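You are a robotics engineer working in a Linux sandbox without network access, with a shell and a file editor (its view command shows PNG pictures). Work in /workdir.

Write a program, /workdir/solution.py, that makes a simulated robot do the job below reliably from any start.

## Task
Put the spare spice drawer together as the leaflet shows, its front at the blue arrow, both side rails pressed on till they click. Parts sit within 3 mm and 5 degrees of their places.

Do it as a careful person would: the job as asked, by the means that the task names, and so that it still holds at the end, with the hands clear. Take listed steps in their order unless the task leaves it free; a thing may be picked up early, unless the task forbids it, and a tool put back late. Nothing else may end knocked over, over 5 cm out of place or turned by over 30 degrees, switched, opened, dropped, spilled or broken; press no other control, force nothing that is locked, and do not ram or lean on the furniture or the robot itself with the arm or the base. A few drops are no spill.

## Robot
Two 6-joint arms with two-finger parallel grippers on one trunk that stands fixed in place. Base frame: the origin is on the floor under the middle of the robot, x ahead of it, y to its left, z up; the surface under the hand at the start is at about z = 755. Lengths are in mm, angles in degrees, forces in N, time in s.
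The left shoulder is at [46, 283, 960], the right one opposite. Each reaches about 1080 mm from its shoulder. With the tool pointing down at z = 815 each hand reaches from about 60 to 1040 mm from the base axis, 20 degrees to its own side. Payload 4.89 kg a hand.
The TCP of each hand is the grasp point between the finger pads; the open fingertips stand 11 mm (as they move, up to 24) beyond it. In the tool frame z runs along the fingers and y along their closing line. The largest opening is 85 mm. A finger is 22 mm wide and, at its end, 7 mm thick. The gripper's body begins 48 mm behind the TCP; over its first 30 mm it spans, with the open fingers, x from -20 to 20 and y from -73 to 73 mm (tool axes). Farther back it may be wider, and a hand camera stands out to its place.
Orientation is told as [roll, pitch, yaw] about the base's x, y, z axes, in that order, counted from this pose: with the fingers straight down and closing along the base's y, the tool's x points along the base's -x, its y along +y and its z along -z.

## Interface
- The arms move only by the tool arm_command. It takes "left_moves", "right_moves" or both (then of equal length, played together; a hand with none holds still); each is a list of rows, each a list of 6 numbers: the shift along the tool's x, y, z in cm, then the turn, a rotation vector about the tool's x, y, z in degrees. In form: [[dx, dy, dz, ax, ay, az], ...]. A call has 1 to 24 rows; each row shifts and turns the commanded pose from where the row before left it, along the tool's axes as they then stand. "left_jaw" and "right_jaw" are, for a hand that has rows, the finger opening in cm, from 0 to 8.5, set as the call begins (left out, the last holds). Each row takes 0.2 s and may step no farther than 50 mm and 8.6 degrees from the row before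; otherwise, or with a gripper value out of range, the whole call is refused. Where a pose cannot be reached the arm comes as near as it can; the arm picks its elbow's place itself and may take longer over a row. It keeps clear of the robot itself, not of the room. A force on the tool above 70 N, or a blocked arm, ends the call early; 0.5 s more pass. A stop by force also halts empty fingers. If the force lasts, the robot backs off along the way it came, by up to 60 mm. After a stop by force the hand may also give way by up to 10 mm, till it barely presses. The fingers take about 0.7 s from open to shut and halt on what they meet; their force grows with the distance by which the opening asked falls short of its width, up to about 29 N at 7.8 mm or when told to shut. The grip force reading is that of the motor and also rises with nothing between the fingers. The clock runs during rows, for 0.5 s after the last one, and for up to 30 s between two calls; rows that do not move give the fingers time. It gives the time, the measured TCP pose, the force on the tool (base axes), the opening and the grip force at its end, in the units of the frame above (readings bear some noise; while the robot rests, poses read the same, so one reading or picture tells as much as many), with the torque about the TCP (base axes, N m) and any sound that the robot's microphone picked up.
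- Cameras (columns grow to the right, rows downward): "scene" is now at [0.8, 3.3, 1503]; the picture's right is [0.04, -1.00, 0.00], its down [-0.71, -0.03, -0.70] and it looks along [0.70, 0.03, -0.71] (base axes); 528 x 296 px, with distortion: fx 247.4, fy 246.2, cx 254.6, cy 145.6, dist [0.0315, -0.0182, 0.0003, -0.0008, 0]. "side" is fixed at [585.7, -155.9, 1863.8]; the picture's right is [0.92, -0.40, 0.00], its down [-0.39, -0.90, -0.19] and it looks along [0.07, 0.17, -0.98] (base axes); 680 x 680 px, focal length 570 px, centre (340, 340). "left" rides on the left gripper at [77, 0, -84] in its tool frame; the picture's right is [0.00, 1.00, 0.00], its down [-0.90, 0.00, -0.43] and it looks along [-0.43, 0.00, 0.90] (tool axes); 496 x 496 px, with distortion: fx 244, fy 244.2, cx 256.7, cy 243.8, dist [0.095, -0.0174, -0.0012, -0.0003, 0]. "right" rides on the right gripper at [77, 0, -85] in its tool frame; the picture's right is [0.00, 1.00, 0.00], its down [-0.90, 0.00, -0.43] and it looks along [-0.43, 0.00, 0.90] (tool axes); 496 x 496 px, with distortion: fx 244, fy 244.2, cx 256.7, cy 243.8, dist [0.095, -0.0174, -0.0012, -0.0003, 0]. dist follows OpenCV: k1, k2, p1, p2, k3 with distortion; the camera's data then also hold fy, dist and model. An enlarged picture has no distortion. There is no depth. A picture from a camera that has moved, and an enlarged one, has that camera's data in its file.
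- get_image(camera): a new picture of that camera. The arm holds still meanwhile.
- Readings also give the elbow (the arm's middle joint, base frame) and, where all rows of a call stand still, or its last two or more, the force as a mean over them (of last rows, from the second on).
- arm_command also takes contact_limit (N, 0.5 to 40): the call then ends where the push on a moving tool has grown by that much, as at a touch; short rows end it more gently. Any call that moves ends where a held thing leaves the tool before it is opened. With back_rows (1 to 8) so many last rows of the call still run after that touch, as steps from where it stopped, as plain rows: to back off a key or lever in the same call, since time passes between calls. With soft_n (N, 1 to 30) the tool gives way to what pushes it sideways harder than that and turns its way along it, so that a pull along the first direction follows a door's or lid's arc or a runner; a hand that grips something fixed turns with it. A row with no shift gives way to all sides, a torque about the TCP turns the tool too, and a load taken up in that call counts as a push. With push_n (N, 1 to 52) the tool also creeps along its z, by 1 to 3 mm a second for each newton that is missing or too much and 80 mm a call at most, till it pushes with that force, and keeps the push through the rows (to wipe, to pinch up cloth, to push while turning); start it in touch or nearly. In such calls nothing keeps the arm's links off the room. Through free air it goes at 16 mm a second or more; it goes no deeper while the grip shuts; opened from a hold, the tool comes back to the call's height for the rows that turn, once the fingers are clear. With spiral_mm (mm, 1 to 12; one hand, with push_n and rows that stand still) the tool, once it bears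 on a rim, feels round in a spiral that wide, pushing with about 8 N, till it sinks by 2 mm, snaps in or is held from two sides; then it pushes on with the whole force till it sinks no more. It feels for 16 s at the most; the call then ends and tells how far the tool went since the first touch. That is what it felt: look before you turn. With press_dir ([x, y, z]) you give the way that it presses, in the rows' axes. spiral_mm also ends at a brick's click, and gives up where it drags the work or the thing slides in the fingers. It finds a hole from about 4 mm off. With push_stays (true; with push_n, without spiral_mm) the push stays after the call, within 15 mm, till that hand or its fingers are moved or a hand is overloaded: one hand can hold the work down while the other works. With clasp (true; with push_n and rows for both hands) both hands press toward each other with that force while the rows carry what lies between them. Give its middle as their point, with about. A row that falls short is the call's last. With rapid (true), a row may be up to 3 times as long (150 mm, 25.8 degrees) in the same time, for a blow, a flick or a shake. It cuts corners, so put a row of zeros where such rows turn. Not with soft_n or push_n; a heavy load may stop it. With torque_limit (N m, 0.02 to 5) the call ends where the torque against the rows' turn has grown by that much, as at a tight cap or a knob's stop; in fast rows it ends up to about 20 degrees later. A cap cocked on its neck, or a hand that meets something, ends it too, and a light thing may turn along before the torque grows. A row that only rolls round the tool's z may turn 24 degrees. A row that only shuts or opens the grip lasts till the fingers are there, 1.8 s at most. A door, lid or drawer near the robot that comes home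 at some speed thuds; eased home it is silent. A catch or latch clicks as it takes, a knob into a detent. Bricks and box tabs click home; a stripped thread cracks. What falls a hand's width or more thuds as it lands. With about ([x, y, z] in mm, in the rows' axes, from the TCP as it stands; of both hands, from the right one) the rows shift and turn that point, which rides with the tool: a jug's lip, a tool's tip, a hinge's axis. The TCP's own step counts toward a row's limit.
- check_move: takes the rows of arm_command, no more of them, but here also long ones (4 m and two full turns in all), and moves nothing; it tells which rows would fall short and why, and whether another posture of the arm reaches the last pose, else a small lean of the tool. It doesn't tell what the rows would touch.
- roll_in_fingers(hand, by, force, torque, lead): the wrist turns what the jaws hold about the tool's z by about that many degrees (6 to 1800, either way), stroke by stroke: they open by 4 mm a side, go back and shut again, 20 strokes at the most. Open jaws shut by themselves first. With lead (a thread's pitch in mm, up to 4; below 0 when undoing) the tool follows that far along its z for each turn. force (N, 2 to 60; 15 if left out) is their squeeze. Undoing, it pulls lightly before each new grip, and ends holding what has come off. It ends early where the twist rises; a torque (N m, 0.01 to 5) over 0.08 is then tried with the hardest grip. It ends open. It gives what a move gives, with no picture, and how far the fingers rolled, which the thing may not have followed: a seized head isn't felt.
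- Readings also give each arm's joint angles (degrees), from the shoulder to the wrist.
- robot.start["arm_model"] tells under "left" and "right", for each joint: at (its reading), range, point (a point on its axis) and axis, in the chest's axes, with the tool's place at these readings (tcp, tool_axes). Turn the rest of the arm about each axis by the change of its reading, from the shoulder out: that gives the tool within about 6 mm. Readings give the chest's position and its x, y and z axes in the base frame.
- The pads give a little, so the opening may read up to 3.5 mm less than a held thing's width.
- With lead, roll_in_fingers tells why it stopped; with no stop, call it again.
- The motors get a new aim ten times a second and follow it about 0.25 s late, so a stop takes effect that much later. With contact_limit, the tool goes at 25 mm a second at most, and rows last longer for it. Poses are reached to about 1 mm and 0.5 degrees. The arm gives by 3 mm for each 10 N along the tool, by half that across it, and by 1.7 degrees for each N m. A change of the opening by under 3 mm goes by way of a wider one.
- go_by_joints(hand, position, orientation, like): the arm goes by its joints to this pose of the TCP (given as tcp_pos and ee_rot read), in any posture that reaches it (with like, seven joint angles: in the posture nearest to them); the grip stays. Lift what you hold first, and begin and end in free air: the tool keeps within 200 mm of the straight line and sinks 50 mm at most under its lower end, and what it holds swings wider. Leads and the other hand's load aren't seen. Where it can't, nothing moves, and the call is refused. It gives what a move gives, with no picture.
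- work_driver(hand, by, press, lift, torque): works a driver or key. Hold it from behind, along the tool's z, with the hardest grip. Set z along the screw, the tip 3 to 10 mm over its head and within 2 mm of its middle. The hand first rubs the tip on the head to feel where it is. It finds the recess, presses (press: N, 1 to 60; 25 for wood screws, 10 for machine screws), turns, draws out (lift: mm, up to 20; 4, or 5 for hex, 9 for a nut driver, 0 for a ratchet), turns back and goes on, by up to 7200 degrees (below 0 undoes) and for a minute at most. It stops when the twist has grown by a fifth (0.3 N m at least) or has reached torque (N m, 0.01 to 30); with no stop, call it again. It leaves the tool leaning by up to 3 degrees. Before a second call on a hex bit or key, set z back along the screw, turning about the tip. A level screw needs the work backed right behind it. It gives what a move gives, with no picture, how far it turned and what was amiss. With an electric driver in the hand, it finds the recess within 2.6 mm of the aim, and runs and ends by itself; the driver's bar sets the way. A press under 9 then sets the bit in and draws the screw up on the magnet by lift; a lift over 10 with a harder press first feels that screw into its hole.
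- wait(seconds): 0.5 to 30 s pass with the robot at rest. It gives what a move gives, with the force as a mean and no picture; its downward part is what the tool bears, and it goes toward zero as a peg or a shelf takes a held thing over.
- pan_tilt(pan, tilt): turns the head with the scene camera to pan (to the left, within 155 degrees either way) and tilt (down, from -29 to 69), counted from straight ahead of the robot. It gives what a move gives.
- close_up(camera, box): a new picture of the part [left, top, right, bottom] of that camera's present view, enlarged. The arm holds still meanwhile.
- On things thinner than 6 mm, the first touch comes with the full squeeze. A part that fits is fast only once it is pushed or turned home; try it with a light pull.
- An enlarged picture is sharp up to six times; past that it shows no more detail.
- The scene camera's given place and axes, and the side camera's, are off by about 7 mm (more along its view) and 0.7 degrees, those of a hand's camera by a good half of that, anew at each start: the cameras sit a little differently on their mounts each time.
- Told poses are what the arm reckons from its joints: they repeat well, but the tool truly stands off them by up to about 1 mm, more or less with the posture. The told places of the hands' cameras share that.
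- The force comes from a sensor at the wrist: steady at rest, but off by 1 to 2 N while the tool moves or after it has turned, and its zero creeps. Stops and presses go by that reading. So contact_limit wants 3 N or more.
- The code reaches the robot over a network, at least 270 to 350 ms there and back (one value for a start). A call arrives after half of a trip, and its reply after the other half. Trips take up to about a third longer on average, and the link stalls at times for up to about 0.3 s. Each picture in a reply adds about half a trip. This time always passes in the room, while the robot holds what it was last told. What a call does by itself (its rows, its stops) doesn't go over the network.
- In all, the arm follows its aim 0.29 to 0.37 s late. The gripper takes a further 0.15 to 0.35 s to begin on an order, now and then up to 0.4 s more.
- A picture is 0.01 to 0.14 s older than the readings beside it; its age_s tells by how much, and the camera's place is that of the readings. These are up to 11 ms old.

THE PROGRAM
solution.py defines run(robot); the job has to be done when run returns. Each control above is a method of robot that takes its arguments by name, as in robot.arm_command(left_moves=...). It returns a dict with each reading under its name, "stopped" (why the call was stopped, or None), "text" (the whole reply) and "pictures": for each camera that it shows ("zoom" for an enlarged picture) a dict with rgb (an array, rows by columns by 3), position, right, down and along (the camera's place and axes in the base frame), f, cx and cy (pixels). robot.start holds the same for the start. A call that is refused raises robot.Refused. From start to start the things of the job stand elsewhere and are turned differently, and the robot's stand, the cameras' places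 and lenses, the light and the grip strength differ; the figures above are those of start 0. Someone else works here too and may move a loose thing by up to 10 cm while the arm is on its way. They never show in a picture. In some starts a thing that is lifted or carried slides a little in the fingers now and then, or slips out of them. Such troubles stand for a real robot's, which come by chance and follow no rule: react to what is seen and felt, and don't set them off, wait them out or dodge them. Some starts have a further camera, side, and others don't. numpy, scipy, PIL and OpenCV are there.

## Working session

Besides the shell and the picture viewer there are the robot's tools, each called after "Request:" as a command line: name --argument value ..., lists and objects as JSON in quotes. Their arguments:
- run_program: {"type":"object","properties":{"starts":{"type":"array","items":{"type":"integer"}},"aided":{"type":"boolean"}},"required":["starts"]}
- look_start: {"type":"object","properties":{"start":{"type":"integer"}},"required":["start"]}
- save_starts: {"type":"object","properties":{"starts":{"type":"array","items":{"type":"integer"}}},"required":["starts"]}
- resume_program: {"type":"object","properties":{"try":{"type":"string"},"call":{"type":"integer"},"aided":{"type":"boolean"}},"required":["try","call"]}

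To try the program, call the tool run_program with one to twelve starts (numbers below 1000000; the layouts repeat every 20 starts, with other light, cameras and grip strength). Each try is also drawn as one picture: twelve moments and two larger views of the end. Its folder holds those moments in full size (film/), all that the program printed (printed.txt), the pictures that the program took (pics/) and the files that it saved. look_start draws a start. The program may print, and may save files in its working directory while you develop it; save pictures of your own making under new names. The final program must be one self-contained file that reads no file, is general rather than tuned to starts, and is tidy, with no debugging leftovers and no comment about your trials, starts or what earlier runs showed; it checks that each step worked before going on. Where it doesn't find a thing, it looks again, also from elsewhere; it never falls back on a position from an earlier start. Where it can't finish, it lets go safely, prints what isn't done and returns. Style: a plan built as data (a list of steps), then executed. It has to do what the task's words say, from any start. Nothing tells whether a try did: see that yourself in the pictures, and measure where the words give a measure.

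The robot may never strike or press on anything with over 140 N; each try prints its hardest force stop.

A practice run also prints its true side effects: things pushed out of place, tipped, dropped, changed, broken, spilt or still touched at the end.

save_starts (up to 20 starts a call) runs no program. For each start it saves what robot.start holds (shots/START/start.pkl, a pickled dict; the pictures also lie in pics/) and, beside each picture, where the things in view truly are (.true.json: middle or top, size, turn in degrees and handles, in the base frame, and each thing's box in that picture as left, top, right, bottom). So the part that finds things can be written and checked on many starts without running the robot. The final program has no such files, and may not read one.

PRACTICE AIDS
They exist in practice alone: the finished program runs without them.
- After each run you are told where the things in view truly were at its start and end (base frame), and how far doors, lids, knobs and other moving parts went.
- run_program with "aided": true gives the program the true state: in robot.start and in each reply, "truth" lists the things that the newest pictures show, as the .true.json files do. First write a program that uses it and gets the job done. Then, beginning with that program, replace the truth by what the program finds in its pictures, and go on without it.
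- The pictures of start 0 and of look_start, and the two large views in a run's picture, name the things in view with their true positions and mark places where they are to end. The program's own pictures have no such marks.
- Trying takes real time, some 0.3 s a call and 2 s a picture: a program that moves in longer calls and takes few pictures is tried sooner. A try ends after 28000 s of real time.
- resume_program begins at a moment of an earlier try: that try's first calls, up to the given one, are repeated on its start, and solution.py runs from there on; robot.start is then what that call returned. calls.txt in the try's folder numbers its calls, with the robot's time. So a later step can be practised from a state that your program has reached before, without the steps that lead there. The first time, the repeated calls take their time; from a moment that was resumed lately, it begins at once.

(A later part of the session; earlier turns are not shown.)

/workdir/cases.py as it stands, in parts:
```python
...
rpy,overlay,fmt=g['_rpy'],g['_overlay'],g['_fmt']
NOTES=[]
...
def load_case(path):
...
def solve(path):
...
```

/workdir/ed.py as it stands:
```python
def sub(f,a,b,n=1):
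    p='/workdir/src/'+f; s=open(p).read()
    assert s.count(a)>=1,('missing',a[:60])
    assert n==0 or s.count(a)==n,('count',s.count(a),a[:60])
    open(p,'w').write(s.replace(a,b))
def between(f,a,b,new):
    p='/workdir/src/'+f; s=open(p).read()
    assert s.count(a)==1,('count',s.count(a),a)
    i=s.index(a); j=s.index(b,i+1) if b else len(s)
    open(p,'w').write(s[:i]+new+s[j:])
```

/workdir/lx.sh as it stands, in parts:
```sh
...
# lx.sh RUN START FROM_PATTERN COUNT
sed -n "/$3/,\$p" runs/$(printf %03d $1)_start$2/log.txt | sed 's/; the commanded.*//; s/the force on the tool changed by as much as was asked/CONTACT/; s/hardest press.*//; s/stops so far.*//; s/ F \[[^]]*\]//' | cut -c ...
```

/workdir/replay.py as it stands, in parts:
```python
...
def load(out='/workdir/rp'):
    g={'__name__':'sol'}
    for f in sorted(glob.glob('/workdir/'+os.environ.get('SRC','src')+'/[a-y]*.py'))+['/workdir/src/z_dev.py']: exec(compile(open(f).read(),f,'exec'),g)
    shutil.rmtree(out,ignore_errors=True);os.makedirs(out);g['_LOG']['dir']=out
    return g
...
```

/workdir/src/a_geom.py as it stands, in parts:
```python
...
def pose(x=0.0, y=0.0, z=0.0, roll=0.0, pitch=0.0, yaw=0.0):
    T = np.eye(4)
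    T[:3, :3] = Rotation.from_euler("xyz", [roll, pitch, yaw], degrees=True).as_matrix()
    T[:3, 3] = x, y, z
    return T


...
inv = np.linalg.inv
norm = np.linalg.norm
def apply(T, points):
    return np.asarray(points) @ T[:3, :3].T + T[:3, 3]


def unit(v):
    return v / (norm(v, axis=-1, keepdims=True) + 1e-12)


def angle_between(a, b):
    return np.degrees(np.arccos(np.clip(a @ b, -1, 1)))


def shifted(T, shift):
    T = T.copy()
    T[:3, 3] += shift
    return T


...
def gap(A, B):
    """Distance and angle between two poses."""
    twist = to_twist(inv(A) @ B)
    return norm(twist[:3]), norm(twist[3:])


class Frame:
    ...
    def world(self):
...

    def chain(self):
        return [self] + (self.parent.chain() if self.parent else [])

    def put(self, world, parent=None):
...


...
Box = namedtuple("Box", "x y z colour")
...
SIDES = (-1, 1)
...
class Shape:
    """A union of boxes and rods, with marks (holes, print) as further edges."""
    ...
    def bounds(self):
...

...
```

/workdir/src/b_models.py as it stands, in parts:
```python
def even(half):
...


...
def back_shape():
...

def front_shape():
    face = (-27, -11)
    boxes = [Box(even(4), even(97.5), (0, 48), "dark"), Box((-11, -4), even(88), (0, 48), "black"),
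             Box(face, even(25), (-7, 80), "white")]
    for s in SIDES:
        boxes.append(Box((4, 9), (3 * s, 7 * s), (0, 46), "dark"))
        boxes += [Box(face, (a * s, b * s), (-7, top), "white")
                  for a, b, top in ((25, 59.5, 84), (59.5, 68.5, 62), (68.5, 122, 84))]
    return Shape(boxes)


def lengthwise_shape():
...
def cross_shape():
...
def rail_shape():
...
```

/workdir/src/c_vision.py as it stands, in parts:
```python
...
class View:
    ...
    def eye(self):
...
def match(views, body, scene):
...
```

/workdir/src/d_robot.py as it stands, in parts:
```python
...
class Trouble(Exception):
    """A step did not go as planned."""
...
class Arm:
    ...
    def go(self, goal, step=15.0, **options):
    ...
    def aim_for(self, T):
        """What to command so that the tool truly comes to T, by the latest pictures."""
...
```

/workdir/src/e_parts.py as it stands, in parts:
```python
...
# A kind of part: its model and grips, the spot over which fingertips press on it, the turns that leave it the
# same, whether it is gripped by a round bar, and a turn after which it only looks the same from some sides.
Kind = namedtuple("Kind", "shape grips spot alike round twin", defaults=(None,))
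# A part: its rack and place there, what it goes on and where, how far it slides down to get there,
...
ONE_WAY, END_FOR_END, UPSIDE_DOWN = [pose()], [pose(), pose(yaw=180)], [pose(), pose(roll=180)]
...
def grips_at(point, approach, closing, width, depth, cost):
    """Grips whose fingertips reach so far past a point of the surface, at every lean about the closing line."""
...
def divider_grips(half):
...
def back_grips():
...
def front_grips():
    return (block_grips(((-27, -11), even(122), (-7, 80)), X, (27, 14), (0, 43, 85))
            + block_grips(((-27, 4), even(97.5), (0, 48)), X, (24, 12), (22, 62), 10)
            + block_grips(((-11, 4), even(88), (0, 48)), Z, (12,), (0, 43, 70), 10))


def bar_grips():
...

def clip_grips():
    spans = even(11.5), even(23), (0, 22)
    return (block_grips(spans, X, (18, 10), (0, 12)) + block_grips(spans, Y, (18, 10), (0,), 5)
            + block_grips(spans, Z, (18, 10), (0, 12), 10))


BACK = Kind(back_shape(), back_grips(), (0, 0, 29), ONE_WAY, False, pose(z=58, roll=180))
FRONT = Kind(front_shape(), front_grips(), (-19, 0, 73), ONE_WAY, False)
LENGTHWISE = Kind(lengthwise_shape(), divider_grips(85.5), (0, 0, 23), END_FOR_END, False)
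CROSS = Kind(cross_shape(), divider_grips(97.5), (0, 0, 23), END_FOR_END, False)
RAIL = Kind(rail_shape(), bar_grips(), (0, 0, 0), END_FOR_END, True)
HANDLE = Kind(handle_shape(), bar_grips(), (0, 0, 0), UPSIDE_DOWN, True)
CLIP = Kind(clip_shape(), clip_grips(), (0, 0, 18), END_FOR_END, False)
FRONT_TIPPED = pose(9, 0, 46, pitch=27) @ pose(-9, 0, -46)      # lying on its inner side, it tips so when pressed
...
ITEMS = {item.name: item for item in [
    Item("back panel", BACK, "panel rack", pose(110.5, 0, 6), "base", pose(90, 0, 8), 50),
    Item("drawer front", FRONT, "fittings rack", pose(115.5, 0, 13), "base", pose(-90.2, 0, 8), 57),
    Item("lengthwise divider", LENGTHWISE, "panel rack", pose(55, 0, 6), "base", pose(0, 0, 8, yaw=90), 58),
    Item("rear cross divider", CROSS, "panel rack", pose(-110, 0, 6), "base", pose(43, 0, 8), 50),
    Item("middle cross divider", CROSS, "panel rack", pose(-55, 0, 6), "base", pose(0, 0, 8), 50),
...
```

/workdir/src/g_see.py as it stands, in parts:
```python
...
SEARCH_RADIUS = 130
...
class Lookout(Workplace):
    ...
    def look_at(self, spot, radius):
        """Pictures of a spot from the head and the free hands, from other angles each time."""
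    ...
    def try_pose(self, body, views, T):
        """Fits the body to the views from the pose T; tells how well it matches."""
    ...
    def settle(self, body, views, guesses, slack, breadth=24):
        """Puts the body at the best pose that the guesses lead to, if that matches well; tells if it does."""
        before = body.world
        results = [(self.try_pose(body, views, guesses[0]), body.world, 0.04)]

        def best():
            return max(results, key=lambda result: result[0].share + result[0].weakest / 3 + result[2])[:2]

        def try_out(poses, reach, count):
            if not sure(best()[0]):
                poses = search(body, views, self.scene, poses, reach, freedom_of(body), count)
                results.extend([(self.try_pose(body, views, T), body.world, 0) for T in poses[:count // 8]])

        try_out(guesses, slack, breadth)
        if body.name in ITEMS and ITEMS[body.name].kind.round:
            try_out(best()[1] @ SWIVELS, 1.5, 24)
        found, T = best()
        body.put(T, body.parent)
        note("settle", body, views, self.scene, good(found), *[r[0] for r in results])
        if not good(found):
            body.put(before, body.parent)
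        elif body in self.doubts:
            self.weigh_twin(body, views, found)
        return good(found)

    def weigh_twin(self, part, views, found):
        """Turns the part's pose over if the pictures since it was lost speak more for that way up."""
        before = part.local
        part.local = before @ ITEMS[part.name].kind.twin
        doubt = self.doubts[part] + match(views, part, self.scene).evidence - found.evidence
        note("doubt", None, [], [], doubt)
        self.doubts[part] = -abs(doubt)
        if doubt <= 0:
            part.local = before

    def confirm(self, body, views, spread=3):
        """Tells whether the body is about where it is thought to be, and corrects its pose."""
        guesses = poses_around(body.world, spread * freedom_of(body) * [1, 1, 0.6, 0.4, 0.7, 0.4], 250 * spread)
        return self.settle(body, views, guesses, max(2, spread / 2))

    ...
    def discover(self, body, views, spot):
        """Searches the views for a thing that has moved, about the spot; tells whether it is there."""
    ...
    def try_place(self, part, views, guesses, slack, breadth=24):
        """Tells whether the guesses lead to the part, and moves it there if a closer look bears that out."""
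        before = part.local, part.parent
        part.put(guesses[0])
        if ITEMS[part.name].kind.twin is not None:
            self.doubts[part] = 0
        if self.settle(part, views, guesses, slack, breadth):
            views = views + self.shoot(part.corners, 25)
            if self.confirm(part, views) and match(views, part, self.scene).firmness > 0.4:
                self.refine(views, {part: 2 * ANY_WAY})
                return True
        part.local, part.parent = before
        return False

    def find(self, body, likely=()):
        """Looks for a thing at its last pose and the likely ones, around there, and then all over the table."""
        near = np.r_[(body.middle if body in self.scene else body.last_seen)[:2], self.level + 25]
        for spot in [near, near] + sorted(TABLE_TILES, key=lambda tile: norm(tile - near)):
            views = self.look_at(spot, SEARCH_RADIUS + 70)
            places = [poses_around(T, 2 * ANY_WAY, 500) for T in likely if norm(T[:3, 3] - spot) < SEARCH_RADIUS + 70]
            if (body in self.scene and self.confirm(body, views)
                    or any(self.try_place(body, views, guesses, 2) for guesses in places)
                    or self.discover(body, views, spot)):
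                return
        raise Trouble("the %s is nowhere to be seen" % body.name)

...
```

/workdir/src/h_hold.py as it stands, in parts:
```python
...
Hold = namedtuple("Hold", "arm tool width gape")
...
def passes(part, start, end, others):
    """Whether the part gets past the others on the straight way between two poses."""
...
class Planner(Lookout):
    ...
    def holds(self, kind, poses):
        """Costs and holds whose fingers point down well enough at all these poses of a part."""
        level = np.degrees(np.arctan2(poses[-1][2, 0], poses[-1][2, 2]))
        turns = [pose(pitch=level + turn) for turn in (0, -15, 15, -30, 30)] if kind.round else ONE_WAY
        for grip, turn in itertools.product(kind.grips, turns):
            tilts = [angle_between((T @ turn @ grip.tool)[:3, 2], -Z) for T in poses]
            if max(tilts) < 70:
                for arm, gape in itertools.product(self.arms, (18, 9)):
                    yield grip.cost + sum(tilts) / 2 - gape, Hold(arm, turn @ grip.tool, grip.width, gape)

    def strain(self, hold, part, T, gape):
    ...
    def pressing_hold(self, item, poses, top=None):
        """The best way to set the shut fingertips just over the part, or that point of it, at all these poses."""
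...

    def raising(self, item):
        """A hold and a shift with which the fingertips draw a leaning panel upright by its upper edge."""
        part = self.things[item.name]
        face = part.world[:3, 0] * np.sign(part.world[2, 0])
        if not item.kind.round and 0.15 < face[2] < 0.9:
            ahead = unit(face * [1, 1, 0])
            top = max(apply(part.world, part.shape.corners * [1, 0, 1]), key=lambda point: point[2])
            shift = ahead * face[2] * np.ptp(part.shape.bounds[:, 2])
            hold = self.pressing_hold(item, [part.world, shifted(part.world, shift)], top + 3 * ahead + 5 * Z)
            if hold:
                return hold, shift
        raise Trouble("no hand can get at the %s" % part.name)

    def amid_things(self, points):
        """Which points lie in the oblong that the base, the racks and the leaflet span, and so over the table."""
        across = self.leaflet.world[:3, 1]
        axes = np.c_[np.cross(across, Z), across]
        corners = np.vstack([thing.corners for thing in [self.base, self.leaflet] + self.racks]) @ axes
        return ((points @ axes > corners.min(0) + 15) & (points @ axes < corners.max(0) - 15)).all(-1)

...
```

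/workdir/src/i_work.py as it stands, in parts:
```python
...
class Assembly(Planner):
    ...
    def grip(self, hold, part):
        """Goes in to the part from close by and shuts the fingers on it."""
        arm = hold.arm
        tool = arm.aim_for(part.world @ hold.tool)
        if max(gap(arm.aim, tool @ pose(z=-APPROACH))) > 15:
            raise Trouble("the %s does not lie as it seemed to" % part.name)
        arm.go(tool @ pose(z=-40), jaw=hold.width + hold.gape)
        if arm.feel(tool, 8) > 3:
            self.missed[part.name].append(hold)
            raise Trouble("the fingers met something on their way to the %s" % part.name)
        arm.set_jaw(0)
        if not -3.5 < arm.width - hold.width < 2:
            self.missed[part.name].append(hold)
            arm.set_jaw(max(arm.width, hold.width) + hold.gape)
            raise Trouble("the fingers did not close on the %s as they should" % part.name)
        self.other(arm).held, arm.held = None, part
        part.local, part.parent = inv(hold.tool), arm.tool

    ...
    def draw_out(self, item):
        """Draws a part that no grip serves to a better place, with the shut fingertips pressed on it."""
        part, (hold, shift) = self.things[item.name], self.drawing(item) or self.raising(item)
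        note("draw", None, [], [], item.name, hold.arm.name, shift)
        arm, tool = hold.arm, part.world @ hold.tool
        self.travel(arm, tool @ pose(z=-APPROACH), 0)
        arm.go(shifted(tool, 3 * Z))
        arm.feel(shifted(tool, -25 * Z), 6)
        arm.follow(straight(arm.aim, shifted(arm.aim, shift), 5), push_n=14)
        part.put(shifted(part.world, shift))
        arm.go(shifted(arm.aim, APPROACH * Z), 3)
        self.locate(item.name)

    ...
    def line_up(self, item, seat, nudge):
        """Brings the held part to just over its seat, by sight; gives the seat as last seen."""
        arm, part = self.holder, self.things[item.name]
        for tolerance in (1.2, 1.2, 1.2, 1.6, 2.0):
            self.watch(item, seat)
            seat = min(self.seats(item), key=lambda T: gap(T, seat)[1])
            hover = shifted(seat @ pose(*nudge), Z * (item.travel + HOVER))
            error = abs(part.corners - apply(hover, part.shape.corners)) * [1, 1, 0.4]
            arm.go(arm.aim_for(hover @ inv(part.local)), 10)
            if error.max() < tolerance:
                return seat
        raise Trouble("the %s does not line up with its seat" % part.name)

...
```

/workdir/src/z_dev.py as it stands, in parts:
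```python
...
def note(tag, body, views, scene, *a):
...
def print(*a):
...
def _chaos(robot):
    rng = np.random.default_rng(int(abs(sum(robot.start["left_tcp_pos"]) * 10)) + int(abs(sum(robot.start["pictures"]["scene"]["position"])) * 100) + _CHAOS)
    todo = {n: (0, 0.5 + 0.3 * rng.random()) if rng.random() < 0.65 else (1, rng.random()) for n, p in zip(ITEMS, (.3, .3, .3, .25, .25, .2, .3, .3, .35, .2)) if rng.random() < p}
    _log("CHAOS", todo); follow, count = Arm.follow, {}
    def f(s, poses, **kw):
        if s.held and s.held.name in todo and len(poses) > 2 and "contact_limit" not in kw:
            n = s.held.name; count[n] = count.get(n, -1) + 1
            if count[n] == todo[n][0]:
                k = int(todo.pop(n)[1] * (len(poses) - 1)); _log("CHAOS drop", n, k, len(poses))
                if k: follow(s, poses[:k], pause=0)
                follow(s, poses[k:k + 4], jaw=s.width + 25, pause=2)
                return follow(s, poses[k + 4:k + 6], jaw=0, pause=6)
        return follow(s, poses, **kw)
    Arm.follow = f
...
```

```bash
cd /workdir; cat > t1.py <<'E'
from cases import *
c,j,body,views=load_case('runs/029_start32/case051_discover.pkl')
T=np.eye(4);T[:3,3]=[602.45,44.89,782.13];T[:3,:3]=Rotation.from_euler('xyz',[85.08,-89.93,-77.31],degrees=True).as_matrix()
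def shape(h,lo,hi,w=88):
    face=(-27,-11)
    boxes=[Box(even(4),even(97.5),(0,h),"dark"),Box((-11,-4),even(w),(lo,hi),"black"),Box(face,even(25),(-7,80),"white")]
    for s in SIDES:
        boxes.append(Box((4,9),(3*s,7*s),(0,46),"dark"))
        boxes+=[Box(face,(a*s,b*s),(-7,top),"white") for a,b,top in ((25,59.5,84),(59.5,68.5,62),(68.5,122,84))]
    return Shape(boxes)
for a in [(48,0,48),(50,0,50),(50,0,48),(50,0,46),(50,2,48),(50,4,46),(50,5,45),(50,10,40),(51,0,51)]:
    body.shape=shape(*a);body.put(T);m=j.try_pose(body,views,T);print(a,np.round(m,2),np.round(rpy(body.world),1))
body.shape=shape(50,0,50);body.put(T);j.try_pose(body,views,T)
ims=[]
for v in views[1:3]:
    im=overlay(v,[body],j.scene,'')[...,::-1];ims.append(cv2.resize(im,None,fx=1.4,fy=1.4))
cv2.imwrite('v/x.jpg',np.hstack(ims))
E
python3 t1.py
```

```text
(48, 0, 48) [  0.75   0.64   5.71 530.92] [602.4  44.9 782.1  89.2 -89.9 -81.4]
(50, 0, 50) [  0.76   0.7    6.15 566.25] [602.5  44.9 782.2  62.8 -89.9 -55.1]
(50, 0, 48) [  0.78   0.73   6.15 583.48] [602.5  44.9 782.2  69.4 -89.9 -61.6]
(50, 0, 46) [  0.78   0.73   6.15 581.86] [602.5  44.9 782.2  70.6 -89.9 -62.9]
(50, 2, 48) [  0.78   0.73   6.15 583.48] [602.5  44.9 782.2  69.4 -89.9 -61.6]
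(50, 4, 46) [  0.78   0.73   6.15 581.86] [602.5  44.9 782.2  70.6 -89.9 -62.9]
(50, 5, 45) [  0.77   0.72   6.15 571.04] [602.5  44.9 782.2  73.7 -89.9 -66. ]
(50, 10, 40) [  0.78   0.73   6.19 579.68] [602.5  44.9 782.2  74.9 -89.9 -67.2]
(51, 0, 51) [  0.75   0.68   6.11 544.38] [602.6  44.9 781.9   9.9 -89.6  -2.2]
```

View /workdir/v/x.jpg

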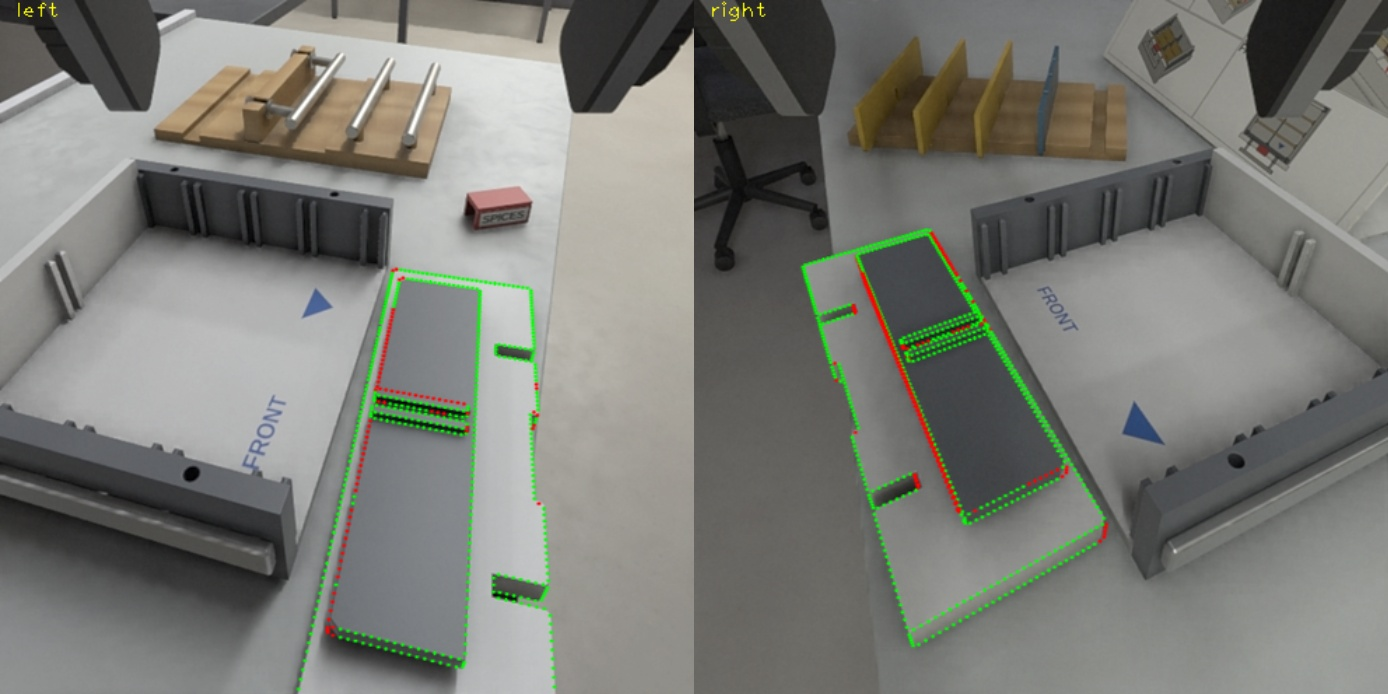

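```bash
cd /workdir; cat > e.py <<'E'
from ed import *
sub('b_models.py','boxes = [Box(even(4), even(97.5), (0, 48), "dark")','boxes = [Box(even(4), even(97.5), (0, 50), "dark")')
sub('e_parts.py','even(97.5), (0, 48)), X','even(97.5), (0, 50)), X')
sub('e_parts.py','even(88), (0, 48)), Z','even(88), (0, 50)), Z')
sub('e_parts.py','''# same, whether it is gripped by a round bar, and a turn after which it only looks the same from some sides.
Kind = namedtuple("Kind", "shape grips spot alike round twin", defaults=(None,))''',
'''# same, whether it has a round bar, and the turns after which it only looks the same from some sides.
Kind = namedtuple("Kind", "shape grips spot alike round twins", defaults=([],))''')
sub('e_parts.py','''def clip_grips():''','''def post_grips():
    return [grip for s, t in itertools.product(SIDES, SIDES) for rank, depth in enumerate((14, 9.5, 7.5))
            for grip in grips_at(np.array([5.2 * t, 60 * s, -18]), -t * X, Y, 10.4, depth, 70 + 12 * rank)]


def clip_grips():''')
between('e_parts.py','BACK = Kind(','HANDLE = Kind(','''BACK = Kind(back_shape(), back_grips(), (0, 0, 29), ONE_WAY, False,
            [pose(yaw=180), pose(z=58, roll=180), pose(z=58, pitch=180)])
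FRONT = Kind(front_shape(), front_grips(), (-19, 0, 73), ONE_WAY, False)
LENGTHWISE = Kind(lengthwise_shape(), divider_grips(85.5), (0, 0, 23), END_FOR_END, False, [pose(z=46, roll=180)])
CROSS = Kind(cross_shape(), divider_grips(97.5), (0, 0, 23), END_FOR_END, False, [pose(z=46, roll=180)])
RAIL = Kind(rail_shape(), bar_grips() + post_grips(), (0, 0, 0), END_FOR_END, True)
''')
sub('g_see.py','self.weigh_twin(body, views, found)','self.weigh_twins(body, views)')
between('g_see.py','    def weigh_twin(self','    def confirm(','''    def weigh_twins(self, part, views):
        """Turns the part's pose to the way round for which the pictures since it was lost speak most."""
        before, twins = part.local, []
        for evidence, turn in self.doubts[part]:
            part.local = before @ turn
            twins.append((evidence + match(views, part, self.scene).evidence, turn))
        best = max(twins, key=lambda twin: twin[0])[1]
        note("doubt", None, [], [], np.array([twin[0] for twin in twins]) - max(twin[0] for twin in twins))
        part.local = before @ best
        self.doubts[part] = [(evidence, inv(best) @ turn) for evidence, turn in twins]

''')
sub('g_see.py','''        if ITEMS[part.name].kind.twin is not None:
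            self.doubts[part] = 0
''','''        self.doubts[part] = [(0, turn) for turn in ONE_WAY + ITEMS[part.name].kind.twins]
''')
sub('g_see.py','''            views = self.look_at(spot, SEARCH_RADIUS + 70)
''','''            views = self.look_at(spot, SEARCH_RADIUS + 70)
            for other in self.scene:
                if body not in other.chain() and other.parent in self.racks and norm(other.middle - spot) < 100:
                    self.confirm(other, views, 8)
''')
sub('h_hold.py','''        for grip, turn in itertools.product(kind.grips, turns):
            tilts = [angle_between((T @ turn @ grip.tool)[:3, 2], -Z) for T in poses]
            if max(tilts) < 70:
                for arm, gape in itertools.product(self.arms, (18, 9)):
                    yield grip.cost + sum(tilts) / 2 - gape, Hold(arm, turn @ grip.tool, grip.width, gape)
''','''        for grip in kind.grips:
            for turn in ONE_WAY if abs(grip.tool[:3, 1] @ Y) > 0.5 else turns:
                tilts = [angle_between((T @ turn @ grip.tool)[:3, 2], -Z) for T in poses]
                if max(tilts) < 70:
                    for arm, gape in itertools.product(self.arms, (18, 9)):
                        yield grip.cost + sum(tilts) / 2 - gape, Hold(arm, turn @ grip.tool, grip.width, gape)
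''')
between('h_hold.py','    def raising(','    def amid_things(','''    def tipping(self, item):
        """A hold and a shift with which the fingertips draw a leaning panel by its upper edge: flat onto
        what it lies on, or upright."""
        part = self.things[item.name]
        face, others = part.world[:3, 0] * np.sign(part.world[2, 0]), [t for t in self.scene if t is not part]
        if not item.kind.round and 0.15 < face[2] < 0.99:
            ahead = unit(face * [1, 1, 0])
            top = max(apply(part.world, part.shape.corners * [1, 0, 1]), key=lambda point: point[2])
            flat = face[2] > 0.85 and passes(part, part.world, shifted(part.world, top - part.middle), others)
            shift = ahead * (-0.4 if flat else face[2]) * np.ptp(part.shape.bounds[:, 2])
            spot = top + (8 if flat else 3) * ahead + 5 * Z
            hold = self.pressing_hold(item, [part.world, shifted(part.world, shift)], spot)
            if hold:
                return hold, shift
        raise Trouble("no hand can get at the %s" % part.name)

''')
sub('i_work.py','self.raising(item)','self.tipping(item)')
sub('i_work.py','if not -3.5 < arm.width - hold.width < 2:','if not -3.5 < arm.width - hold.width < 2.5:')
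sub('i_work.py','''            arm.go(arm.aim_for(hover @ inv(part.local)), 10)
''','''            if gap(hover, part.world)[1] > 25:
                raise Trouble("the %s has turned in the fingers" % part.name)
            arm.go(arm.aim_for(hover @ inv(part.local)), 10)
''')
E
python3 e.py; grep -n "doubts\|\.twin\b" fake.py fuzz.py src/z_dev.py replay*.py; grep -h " watch " runs/0[12]*/log.txt | python3 -c "
import sys,re,numpy as np
A=[]
for l in sys.stdin:
    m=re.findall(r'\[([^\]]*)\]',l)
    if len(m)>=2:
        v=np.array(m[-1].split(),float)
        if len(v)==6: A.append((np.linalg.norm(v[3:]),np.linalg.norm(v[:2]),' '.join(l.split()[3:5])))
print(len(A));print([(round(a),round(b),c) for a,b,c in sorted(A)[::-1][:40]])"
```

```text
1745
[(180, 1, 'back panel'), (180, 6, 'back panel'), (80, 1, 'right side'), (51, 1, 'left side'), (48, 1, 'right side'), (35, 1, 'right side'), (30, 0, 'right side'), (27, 0, 'left side'), (25, 1, 'right side'), (14, 1, 'right side'), (13, 1, 'left side'), (10, 0, 'left side'), (10, 1, 'left side'), (10, 0, 'right side'), (9, 1, 'right side'), (8, 1, 'right side'), (8, 1, 'right side'), (8, 1, 'left side'), (8, 1, 'left side'), (7, 4, 'back panel'), (7, 4, 'back panel'), (7, 3, 'label clip'), (6, 3, 'left side'), (6, 7, 'drawer front'), (6, 0, 'right side'), (6, 1, 'left side'), (6, 5, 'drawer front'), (6, 1, 'left side'), (6, 2, 'bar handle'), (6, 3, 'rear cross'), (6, 3, 'rear cross'), (6, 1, 'bar handle'), (6, 1, 'bar handle'), (5, 1, 'bar handle'), (5, 2, 'left side'), (5, 0, 'left side'), (5, 2, 'label clip'), (5, 0, 'bar handle'), (5, 1, 'rear cross'), (5, 2, 'rear cross')]
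```

```bash
cd /workdir; cat replay.py | head -60; ls runs/*/case*discover.pkl rp/*/case*discover.pkl 2>/dev/null | wc -l; cat build.py
```

```text
"""python3 replay.py RUN: feeds a run's recorded replies to the current sources; output in rp/"""
import os;os.environ['OPENBLAS_NUM_THREADS']='1'
import sys,glob,pickle,cv2,shutil,numpy as np
from PIL import Image
def records(run):
    d='/workdir/runs/'+run;f=open(d+'/replies.pkl','rb');out=[]
    pics=iter(sorted(glob.glob(d+'/pics/*_zoom.png'),key=lambda p:int(os.path.basename(p).split('_')[0])))
    while True:
        try: n,kw,r=pickle.load(f)
        except EOFError: return out
        for c,p in r['pictures'].items():
            if n=='start': p['rgb']=cv2.imdecode(p['rgb'],1)
            elif c=='zoom': p['file']=next(pics,None)
        out.append((n,kw,r))
class Replay:
    replay=1
    class Refused(Exception): pass
    def __init__(s,run): s.rec=records(run);s.start=s.rec[0][2];s.i=0
    def __getattr__(s,name):
        def call(**kw):
            s.i+=1
            if s.i>=len(s.rec): raise SystemExit('end of record')
            n,k,r=s.rec[s.i]
            if n!=name or k.get('camera')!=kw.get('camera') or ('left_moves' in k)!=('left_moves' in kw): raise SystemExit(f'diverged at call {s.i}: {n} vs {name}')
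            r=dict(r);r['pictures']={c:{**p,'rgb':np.array(Image.open(p['file']).convert('RGB'))} for c,p in r['pictures'].items()}
            return r
        return call
def load(out='/workdir/rp'):
    g={'__name__':'sol'}
    for f in sorted(glob.glob('/workdir/'+os.environ.get('SRC','src')+'/[a-y]*.py'))+['/workdir/src/z_dev.py']: exec(compile(open(f).read(),f,'exec'),g)
    shutil.rmtree(out,ignore_errors=True);os.makedirs(out);g['_LOG']['dir']=out
    return g
if __name__=='__main__':
    g=load('/workdir/rp/'+sys.argv[1]);g['_LOG']['all']='all' in sys.argv;g['_CHAOS']=next((int(a[5:]) for a in sys.argv if a.startswith('chaos')),0);g['run'](Replay(sys.argv[1]))
131
"""python3 build.py [final]: concatenates src/*.py; 'final' strips note(...) calls and the harness."""
import sys,glob,ast
final='final' in sys.argv
s=''.join(open(f).read() for f in sorted(glob.glob('/workdir/src/*.py')) if not(final and 'z_dev' in f))
if final:
    lines=s.split('\n');drop=set()
    for n in ast.walk(ast.parse(s)):
        if isinstance(n,ast.Expr) and isinstance(n.value,ast.Call) and getattr(n.value.func,'id','')=='note': drop|=set(range(n.lineno-1,n.end_lineno))
    s='\n'.join(l for i,l in enumerate(lines) if i not in drop)
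for a in sys.argv:
    if a.startswith('chaos'): s=s.replace('_CHAOS = 0','_CHAOS = '+a[5:])
    if a.endswith('.py') and a!='build.py': s+=open(a).read()
if any(a.endswith('.pkl') for a in sys.argv):
    import pickle,zlib,base64
    s=s.replace('_RESUME = None','_RESUME = %r'%base64.b64encode(zlib.compress(pickle.dumps([pickle.load(open(a,'rb')) for a in sys.argv if a.endswith('.pkl')]))))
ast.parse(s)
open('/workdir/solution.py','w').write(s);print(len(s.split('\n')),'lines')
```

```bash
cd /workdir; cat > t2.py <<'E'
from cases import *
from multiprocessing import Pool
import io,contextlib
def one(p):
    c=pickle.load(open(p,'rb'))
    if not ('back' in c['body'] or 'divider' in c['body']): return
    b=io.StringIO()
    with contextlib.redirect_stdout(b): j,body,views=solve(p)
    d=[fmt(n[2][0]) for n in NOTES if n[0]=='doubt']
    Ts=[n[1] for n in NOTES if n[0]=='settle']
    return b.getvalue().strip()+' '+' '.join(d)+' x.z=%.2f'%Ts[-1][2,0]
if __name__=='__main__':
    ps=[p for p in sorted(glob.glob('runs/02*/case*discover.pkl'))]
    ps=[p for p in ps if any(k in pickle.load(open(p,'rb'))['body'] for k in sys.argv[1:])]
    print(len(ps),flush=True)
    with Pool(2) as pool:
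        for r in pool.imap(one,ps[::-1]):
            if r: print(r,flush=True)
E
timeout 570 python3 t2.py back
```

```text
13
029/48/030_discover back panel 3 OK  54s [901 341 759   0 -68  -3] M(0.83 0.64) #2 [-78.17 -70.59 -77.99 0.00] [-158.00 -141.08 -157.42 0.00] x.z=-0.93
029/47/060_discover back panel 3 OK  57s [ 669  -19  848 -163   -2  100] M(0.82 0.60) #8 [0.00 -155.12 -85.05 -137.44] [0.00 -311.19 -171.00 -275.18] x.z=0.03
029/47/030_discover back panel 3 OK  44s [810 351 773 -50 -90  38] M(0.83 0.62) #10 [-67.40 -50.19 -78.05 0.00] [-153.37 -104.05 -171.90 0.00] x.z=-1.00
029/42/049_discover back panel 3 OK  46s [713  -4 793 -73 -74  91] M(0.65 0.38) #1 [0.00 -122.98 -16.22 -114.60] [0.00 -244.65 -34.97 -223.91] x.z=0.97
029/42/034_discover back panel 3 OK  42s [761 285 778 -32 -90  25] M(0.85 0.68) #3 [-0.00 -93.43 0.00 -83.31] [-0.00 -187.43 0.00 -166.60] x.z=1.00
029/34/030_discover back panel 3 OK  41s [878 353 772 -81 -90  83] M(0.75 0.54) #2 [-31.96 -47.67 -34.13 0.00] [-68.13 -94.40 -70.28 0.00] x.z=-1.00
029/33/030_discover back panel 3 OK  37s [858 241 773 -79 -90  66] M(0.83 0.63) #5 [-74.32 -54.96 -81.65 0.00] [-154.48 -108.46 -171.70 0.00] x.z=-1.00
029/31/030_discover back panel 3 OK  36s [ 766  398  785 -180   64 -178] M(0.75 0.55) #2 [0.00 -76.52 -65.16 -66.18] [0.00 -153.09 -130.26 -132.39] x.z=-0.90
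028/134/010_discover back panel 3 OK  36s [ 866  150  755    0    0 -177] M(0.68 0.38) #2 [-10.93 -106.74 0.00 -91.98] [-45.86 -238.54 0.00 -208.04] x.z=0.00
028/134/003_discover back panel 3 OK  32s [ 867  149  757    0  -31 -177] M(0.77 0.55) #7 [-6.92 -92.91 0.00 -86.45] [-19.60 -192.24 0.00 -178.73] x.z=0.51
022/101/010_discover back panel 3 OK  37s [ 761  203  778 -139  -90  117] M(0.80 0.66) #4 [0.00 -109.95 -1.76 -87.93] [0.00 -220.14 -3.53 -175.83] x.z=1.00
022/101/003_discover back panel 3 OK  36s [762 203 779 -32 -90  10] M(0.79 0.60) #6 [0.00 -80.16 -0.00 -67.84] [0.00 -160.34 -0.00 -136.13] x.z=1.00
020/101/030_discover back panel 3 OK  37s [708 225 779 150 -90   7] M(0.80 0.56) #1 [0.00 -67.60 -0.00 -77.00] [0.00 -135.20 -0.00 -153.85] x.z=1.00
```

```bash
cd /workdir; timeout 575 python3 t2.py divider
```

```text
6
029/42/216_discover middle cross 3 OK  50s [ 604  354  771 -162   90 -170] M(0.80 0.56) #4 [0.00 -60.53] [0.00 -120.70] x.z=-1.00
029/42/208_discover middle cross 3 OK  51s [599 311 769   0  83  -8] M(0.52 0.38) #1 [0.00 -24.06] [0.00 -48.00] x.z=-0.99
029/36/058_discover lengthwise d 3 OK  45s [746 313 771  16 -89 156] M(0.78 0.66) #2 [0.00 -177.31] [0.00 -355.39] x.z=1.00
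029/35/115_discover front cross  3 OK  47s [657 170 797  18   0 177] M(0.72 0.48) #6 [0.00 -45.19] [0.00 -88.69] x.z=0.00
029/35/063_discover lengthwise d 3 OK  39s [715 250 771  -3 -89   5] M(0.83 0.69) #7 [0.00 -171.91] [0.00 -336.88] x.z=1.00
029/35/058_discover lengthwise d 3 OK  38s [ 712  267  772   67   90 -111] M(0.84 0.66) #6 [0.00 -122.27] [0.00 -248.23] x.z=-1.00
```

```bash
cd /workdir; ls runs/029_start34/state*; python3 build.py runs/029_start31/state302.pkl runs/029_start48/state041.pkl runs/029_start32/state089.pkl runs/029_start33/state040.pkl runs/029_start34/state040.pkl
```

```text
runs/029_start34/state040.pkl
runs/029_start34/state079.pkl
runs/029_start34/state101.pkl
2217 lines
```

Request:
resume_program --try "029_start48" --call 41 --aided true

```text
start 48: the program ran to its end; ended at 353 s after 65 calls; force stops 0; side effects: none; picture: runs/030_start48/film.png
truly, at the start (base frame, mm): drawer base middle [747.0, 59.0, 784.0], turned -177.0 degrees; back panel middle [838.0, 343.0, 790.0], turned -94.0 degrees; drawer front middle [921.0, -283.0, 806.0], turned -81.0 degrees; lengthwise divider middle [786.0, 347.0, 784.0], turned -94.0 degrees; cross divider middle [731.0, 350.0, 784.0], turned -94.0 degrees; cross divider middle [676.0, 353.0, 784.0], turned -94.0 degrees; cross divider middle [621.0, 357.0, 784.0], turned -94.0 degrees; bar handle middle [831.0, -297.0, 793.0], turned -81.0 degrees; label clip middle [973.0, -50.0, 766.0], turned 60.0 degrees; side rail middle [704.0, -316.0, 780.0], turned 9.0 degrees; side rail middle [753.0, -309.0, 780.0], turned 9.0 degrees; panel rack middle [731.0, 350.0, 762.0], turned -94.0 degrees; fittings rack middle [817.0, -299.0, 778.0], turned -81.0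 degrees; leaflet middle [1014.0, 255.0, 888.0], turned -89.0 degrees
truly, at the end (base frame, mm): drawer base middle [747.0, 59.0, 784.0], turned -177.0 degrees; back panel middle [752.0, -28.0, 792.0], turned -177.0 degrees; drawer front middle [921.0, -283.0, 806.0], turned -81.0 degrees; lengthwise divider middle [786.0, 347.0, 784.0], turned -94.0 degrees; cross divider middle [731.0, 350.0, 784.0], turned -94.0 degrees; cross divider middle [676.0, 353.0, 784.0], turned -94.0 degrees; cross divider middle [621.0, 357.0, 784.0], turned -94.0 degrees; bar handle middle [831.0, -297.0, 793.0], turned -81.0 degrees; label clip middle [973.0, -50.0, 766.0], turned 60.0 degrees; side rail middle [704.0, -316.0, 780.0], turned 9.0 degrees; side rail middle [753.0, -309.0, 780.0], turned 9.0 degrees; panel rack middle [731.0, 350.0, 762.0], turned -94.0 degrees
While trying to fit: resumed
resumed: True True
```

Request:
resume_program --try "029_start32" --call 89 --aided true

```text
start 32: the program ran to its end; ended at 465 s after 63 calls; force stops 0; side effects: none; picture: runs/031_start32/film.png
truly, at the start (base frame, mm): drawer base middle [724.0, 22.0, 784.0], turned -85.0 degrees; back panel middle [797.0, 309.0, 790.0], turned -116.0 degrees; drawer front middle [882.0, -284.0, 806.0], turned -85.0 degrees; lengthwise divider middle [750.0, 332.0, 784.0], turned -116.0 degrees; cross divider middle [700.0, 356.0, 784.0], turned -116.0 degrees; cross divider middle [651.0, 380.0, 784.0], turned -116.0 degrees; cross divider middle [601.0, 404.0, 784.0], turned -116.0 degrees; bar handle middle [792.0, -291.0, 793.0], turned -85.0 degrees; label clip middle [570.0, -33.0, 766.0], turned -147.0 degrees; side rail middle [663.0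, -303.0, 780.0], turned 5.0 degrees; side rail middle [713.0, -298.0, 780.0], turned 5.0 degrees; panel rack middle [700.0, 356.0, 762.0], turned -116.0 degrees; fittings rack middle [778.0, -293.0, 778.0], turned -85.0 degrees; leaflet middle [976.0, 270.0, 888.0], turned -90.0 degrees
truly, at the end (base frame, mm): drawer base middle [724.0, 21.0, 784.0], turned -85.0 degrees; back panel middle [812.0, 28.0, 792.0], turned -85.0 degrees; drawer front middle [626.0, 13.0, 801.0], turned -85.0 degrees; lengthwise divider middle [750.0, 332.0, 784.0], turned -116.0 degrees; cross divider middle [700.0, 356.0, 784.0], turned -116.0 degrees; cross divider middle [651.0, 380.0, 784.0], turned -116.0 degrees; cross divider middle [601.0, 404.0, 784.0], turned -116.0 degrees; bar handle middle [792.0, -291.0, 793.0], turned -85.0 degrees; label clip middle [570.0, -180.0, 766.0], turned -147.0 degrees; side rail middle [663.0, -303.0, 780.0], turned 5.0 degrees; side rail middle [713.0, -298.0, 780.0], turned 5.0 degrees; panel rack middle [700.0, 356.0, 762.0], turned -116.0 degrees
While trying to fit: resumed
resumed: True True
```

Request:
resume_program --try "029_start31" --call 302 --aided true

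```text
start 31: the program ran to its end; ended at 1000 s after 58 calls; force stops 0; side effects: none; picture: runs/032_start31/film.png
truly, at the start (base frame, mm): drawer base middle [642.0, 89.0, 784.0], turned 8.0 degrees; back panel middle [761.0, 398.0, 790.0], turned -88.0 degrees; drawer front middle [836.0, -247.0, 806.0], turned -115.0 degrees; lengthwise divider middle [709.0, 396.0, 784.0], turned -88.0 degrees; cross divider middle [654.0, 394.0, 784.0], turned -88.0 degrees; cross divider middle [599.0, 393.0, 784.0], turned -88.0 degrees; cross divider middle [544.0, 391.0, 784.0], turned -88.0 degrees; bar handle middle [754.0, -208.0, 793.0], turned -115.0 degrees; label clip middle [843.0, 9.0, 766.0], turned -41.0 degrees; side rail middle [637.0, -153.0, 780.0], turned -25.0 degrees; side rail middle [682.0, -175.0, 780.0], turned -25.0 degrees; panel rack middle [654.0, 394.0, 762.0], turned -88.0 degrees; fittings rack middle [741.0, -202.0, 778.0], turned -115.0 degrees; leaflet middle [919.0, 295.0, 888.0], turned -93.0 degrees
truly, at the end (base frame, mm): drawer base middle [642.0, 89.0, 784.0], turned 8.0 degrees; back panel middle [629.0, 176.0, 792.0], turned 8.0 degrees; drawer front middle [656.0, -9.0, 801.0], turned 8.0 degrees; lengthwise divider middle [642.0, 89.0, 786.0], turned -82.0 degrees; cross divider middle [648.0, 46.0, 786.0], turned 8.0 degrees; cross divider middle [642.0, 89.0, 786.0], turned 8.0 degrees; cross divider middle [636.0, 131.0, 786.0], turned 8.0 degrees; bar handle middle [753.0, -208.0, 793.0], turned -115.0 degrees; label clip middle [843.0, 9.0, 766.0], turned -41.0 degrees; side rail middle [539.0, 74.0, 822.0], turned 8.0 degrees; side rail middle [745.0, 104.0, 822.0], turned 8.0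 degrees; panel rack middle [653.0, 394.0, 762.0], turned -88.0 degrees
While trying to fit: resumed
resumed: True True
```

```bash
cd /workdir; for r in 030_start48 031_start32 032_start31; do echo == $r; grep -E "hold|draw |relay|PRINT|truth|seated|doubt|snap|STOP|leant" runs/$r/log.txt | sed 's/; the commanded.*//' | cut -c1-150 | awk '/doubt/{n++; if(n>3) next} {print}'; done
```

```text
== 030_start48
PRINT While trying to fit: resumed
#5 177s doubt [0.00 -80.16 -69.06 -84.35]
#7 205s doubt [0.00 -368.98 -282.28 -383.81]
#8 221s draw back panel left [-23.16 1.38 -0.00]
      truth back panel [880.0, 341.0, 775.0] -94.00 90
      truth back panel [859.0, 342.0, 781.0] -93.00 68
      truth back panel [860.0, 342.0, 775.0] -94.00 90
#11 287s doubt [0.00 -461.30 -364.49 -476.14]
#12 295s hold back panel left 18 [-16.55 -26.00 29.00 -69.28 69.28 -69.28]
      truth back panel [860.0, 342.0, 870.0] -93.00 89
#15 339s relay back panel left [-16.55 -26.00 29.00 -69.28 69.28 -69.28] [0.00 26.00 54.48 127.28 -127.28 0.00] [630.00 -116.34 876.00 35.18 35.18 -84
      truth back panel [628.0, -135.0, 898.0] 180.00 44
      truth back panel [628.0, -135.0, 898.0] -180.00 44
      truth back panel [751.0, -29.0, 892.0] -176.00 0
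      truth back panel [752.0, -28.0, 849.0] -176.00 0
      truth back panel [752.0, -28.0, 792.0] -177.00 0
#33 460s seated back panel [0.42 0.13 -0.01] 0.23
PRINT resumed: True True
== 031_start32
PRINT While trying to fit: resumed
#4 370s doubt [0.00]
#6 401s doubt [0.00]
#7 424s hold drawer front left 18 [13.15 0.00 25.00 -69.28 -69.28 69.28]
#9 445s doubt [0.00]
      truth drawer front [565.0, 40.0, 882.0] -82.00 90
#10 475s relay drawer front left [13.15 0.00 25.00 -69.28 -69.28 69.28] [-19.00 -43.00 77.45 127.28 -127.28 0.00] [548.50 238.29 897.59 35.18 -35.18 8
      truth drawer front [549.0, 204.0, 918.0] 0.00 45
      truth drawer front [626.0, 11.0, 904.0] -85.00 5
      truth drawer front [627.0, 12.0, 865.0] -85.00 0
      truth drawer front [626.0, 13.0, 801.0] -85.00 0
#36 641s seated drawer front [0.14 0.57 -0.22] 1.05
PRINT resumed: True True
== 032_start31
PRINT While trying to fit: resumed
#5 726s doubt [0.00]
#7 753s doubt [0.00]
#8 912s hold right side rail right 18 [17.65 -60.00 -26.66 98.04 -0.00 -150.96]
#10 934s doubt [0.00]
      truth side rail [702.0, -183.0, 779.0] 156.00 106
      truth side rail [700.0, -182.0, 865.0] 139.00 107
#11 1061s relay right side rail right [17.65 -60.00 -26.66 98.04 0.00 -150.96] [0.00 0.00 8.50 127.28 -127.28 -0.01] [529.77 -94.24 891.48 -29.75 -51.
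      truth side rail [605.0, -122.0, 876.0] 149.00 74
      truth side rail [529.0, -96.0, 875.0] 137.00 52
      truth side rail [693.0, 54.0, 906.0] 41.00 13
      truth side rail [743.0, 102.0, 880.0] 8.00 1
      truth side rail [744.0, 104.0, 837.0] 8.00 0
  c49 t979 L n6 {'contact_limit': 8} [744.6, 105.0, 842.3] [-1.1, 0.0, -81.9] F [-1.6, -0.4, 6.5] w 11.60 heard: snap
      truth side rail [745.0, 104.0, 822.0] 8.00 0
#22 1211s pushed 0 2.92 snap
#25 1220s seated right side rail [0.06 0.10 0.23] 0.17
PRINT resumed: True True
```

```bash
cd /workdir; cat > e.py <<'E'
from ed import *
sub('z_dev.py','if rng.random() < 0.65 else (1, rng.random())','if rng.random() < 0.55 else (1 + (rng.random() < 0.35), rng.random())')
E
python3 e.py; python3 build.py chaos4; rm -rf old/src_033; cp -r src old/src_033
```

```text
2217 lines
```

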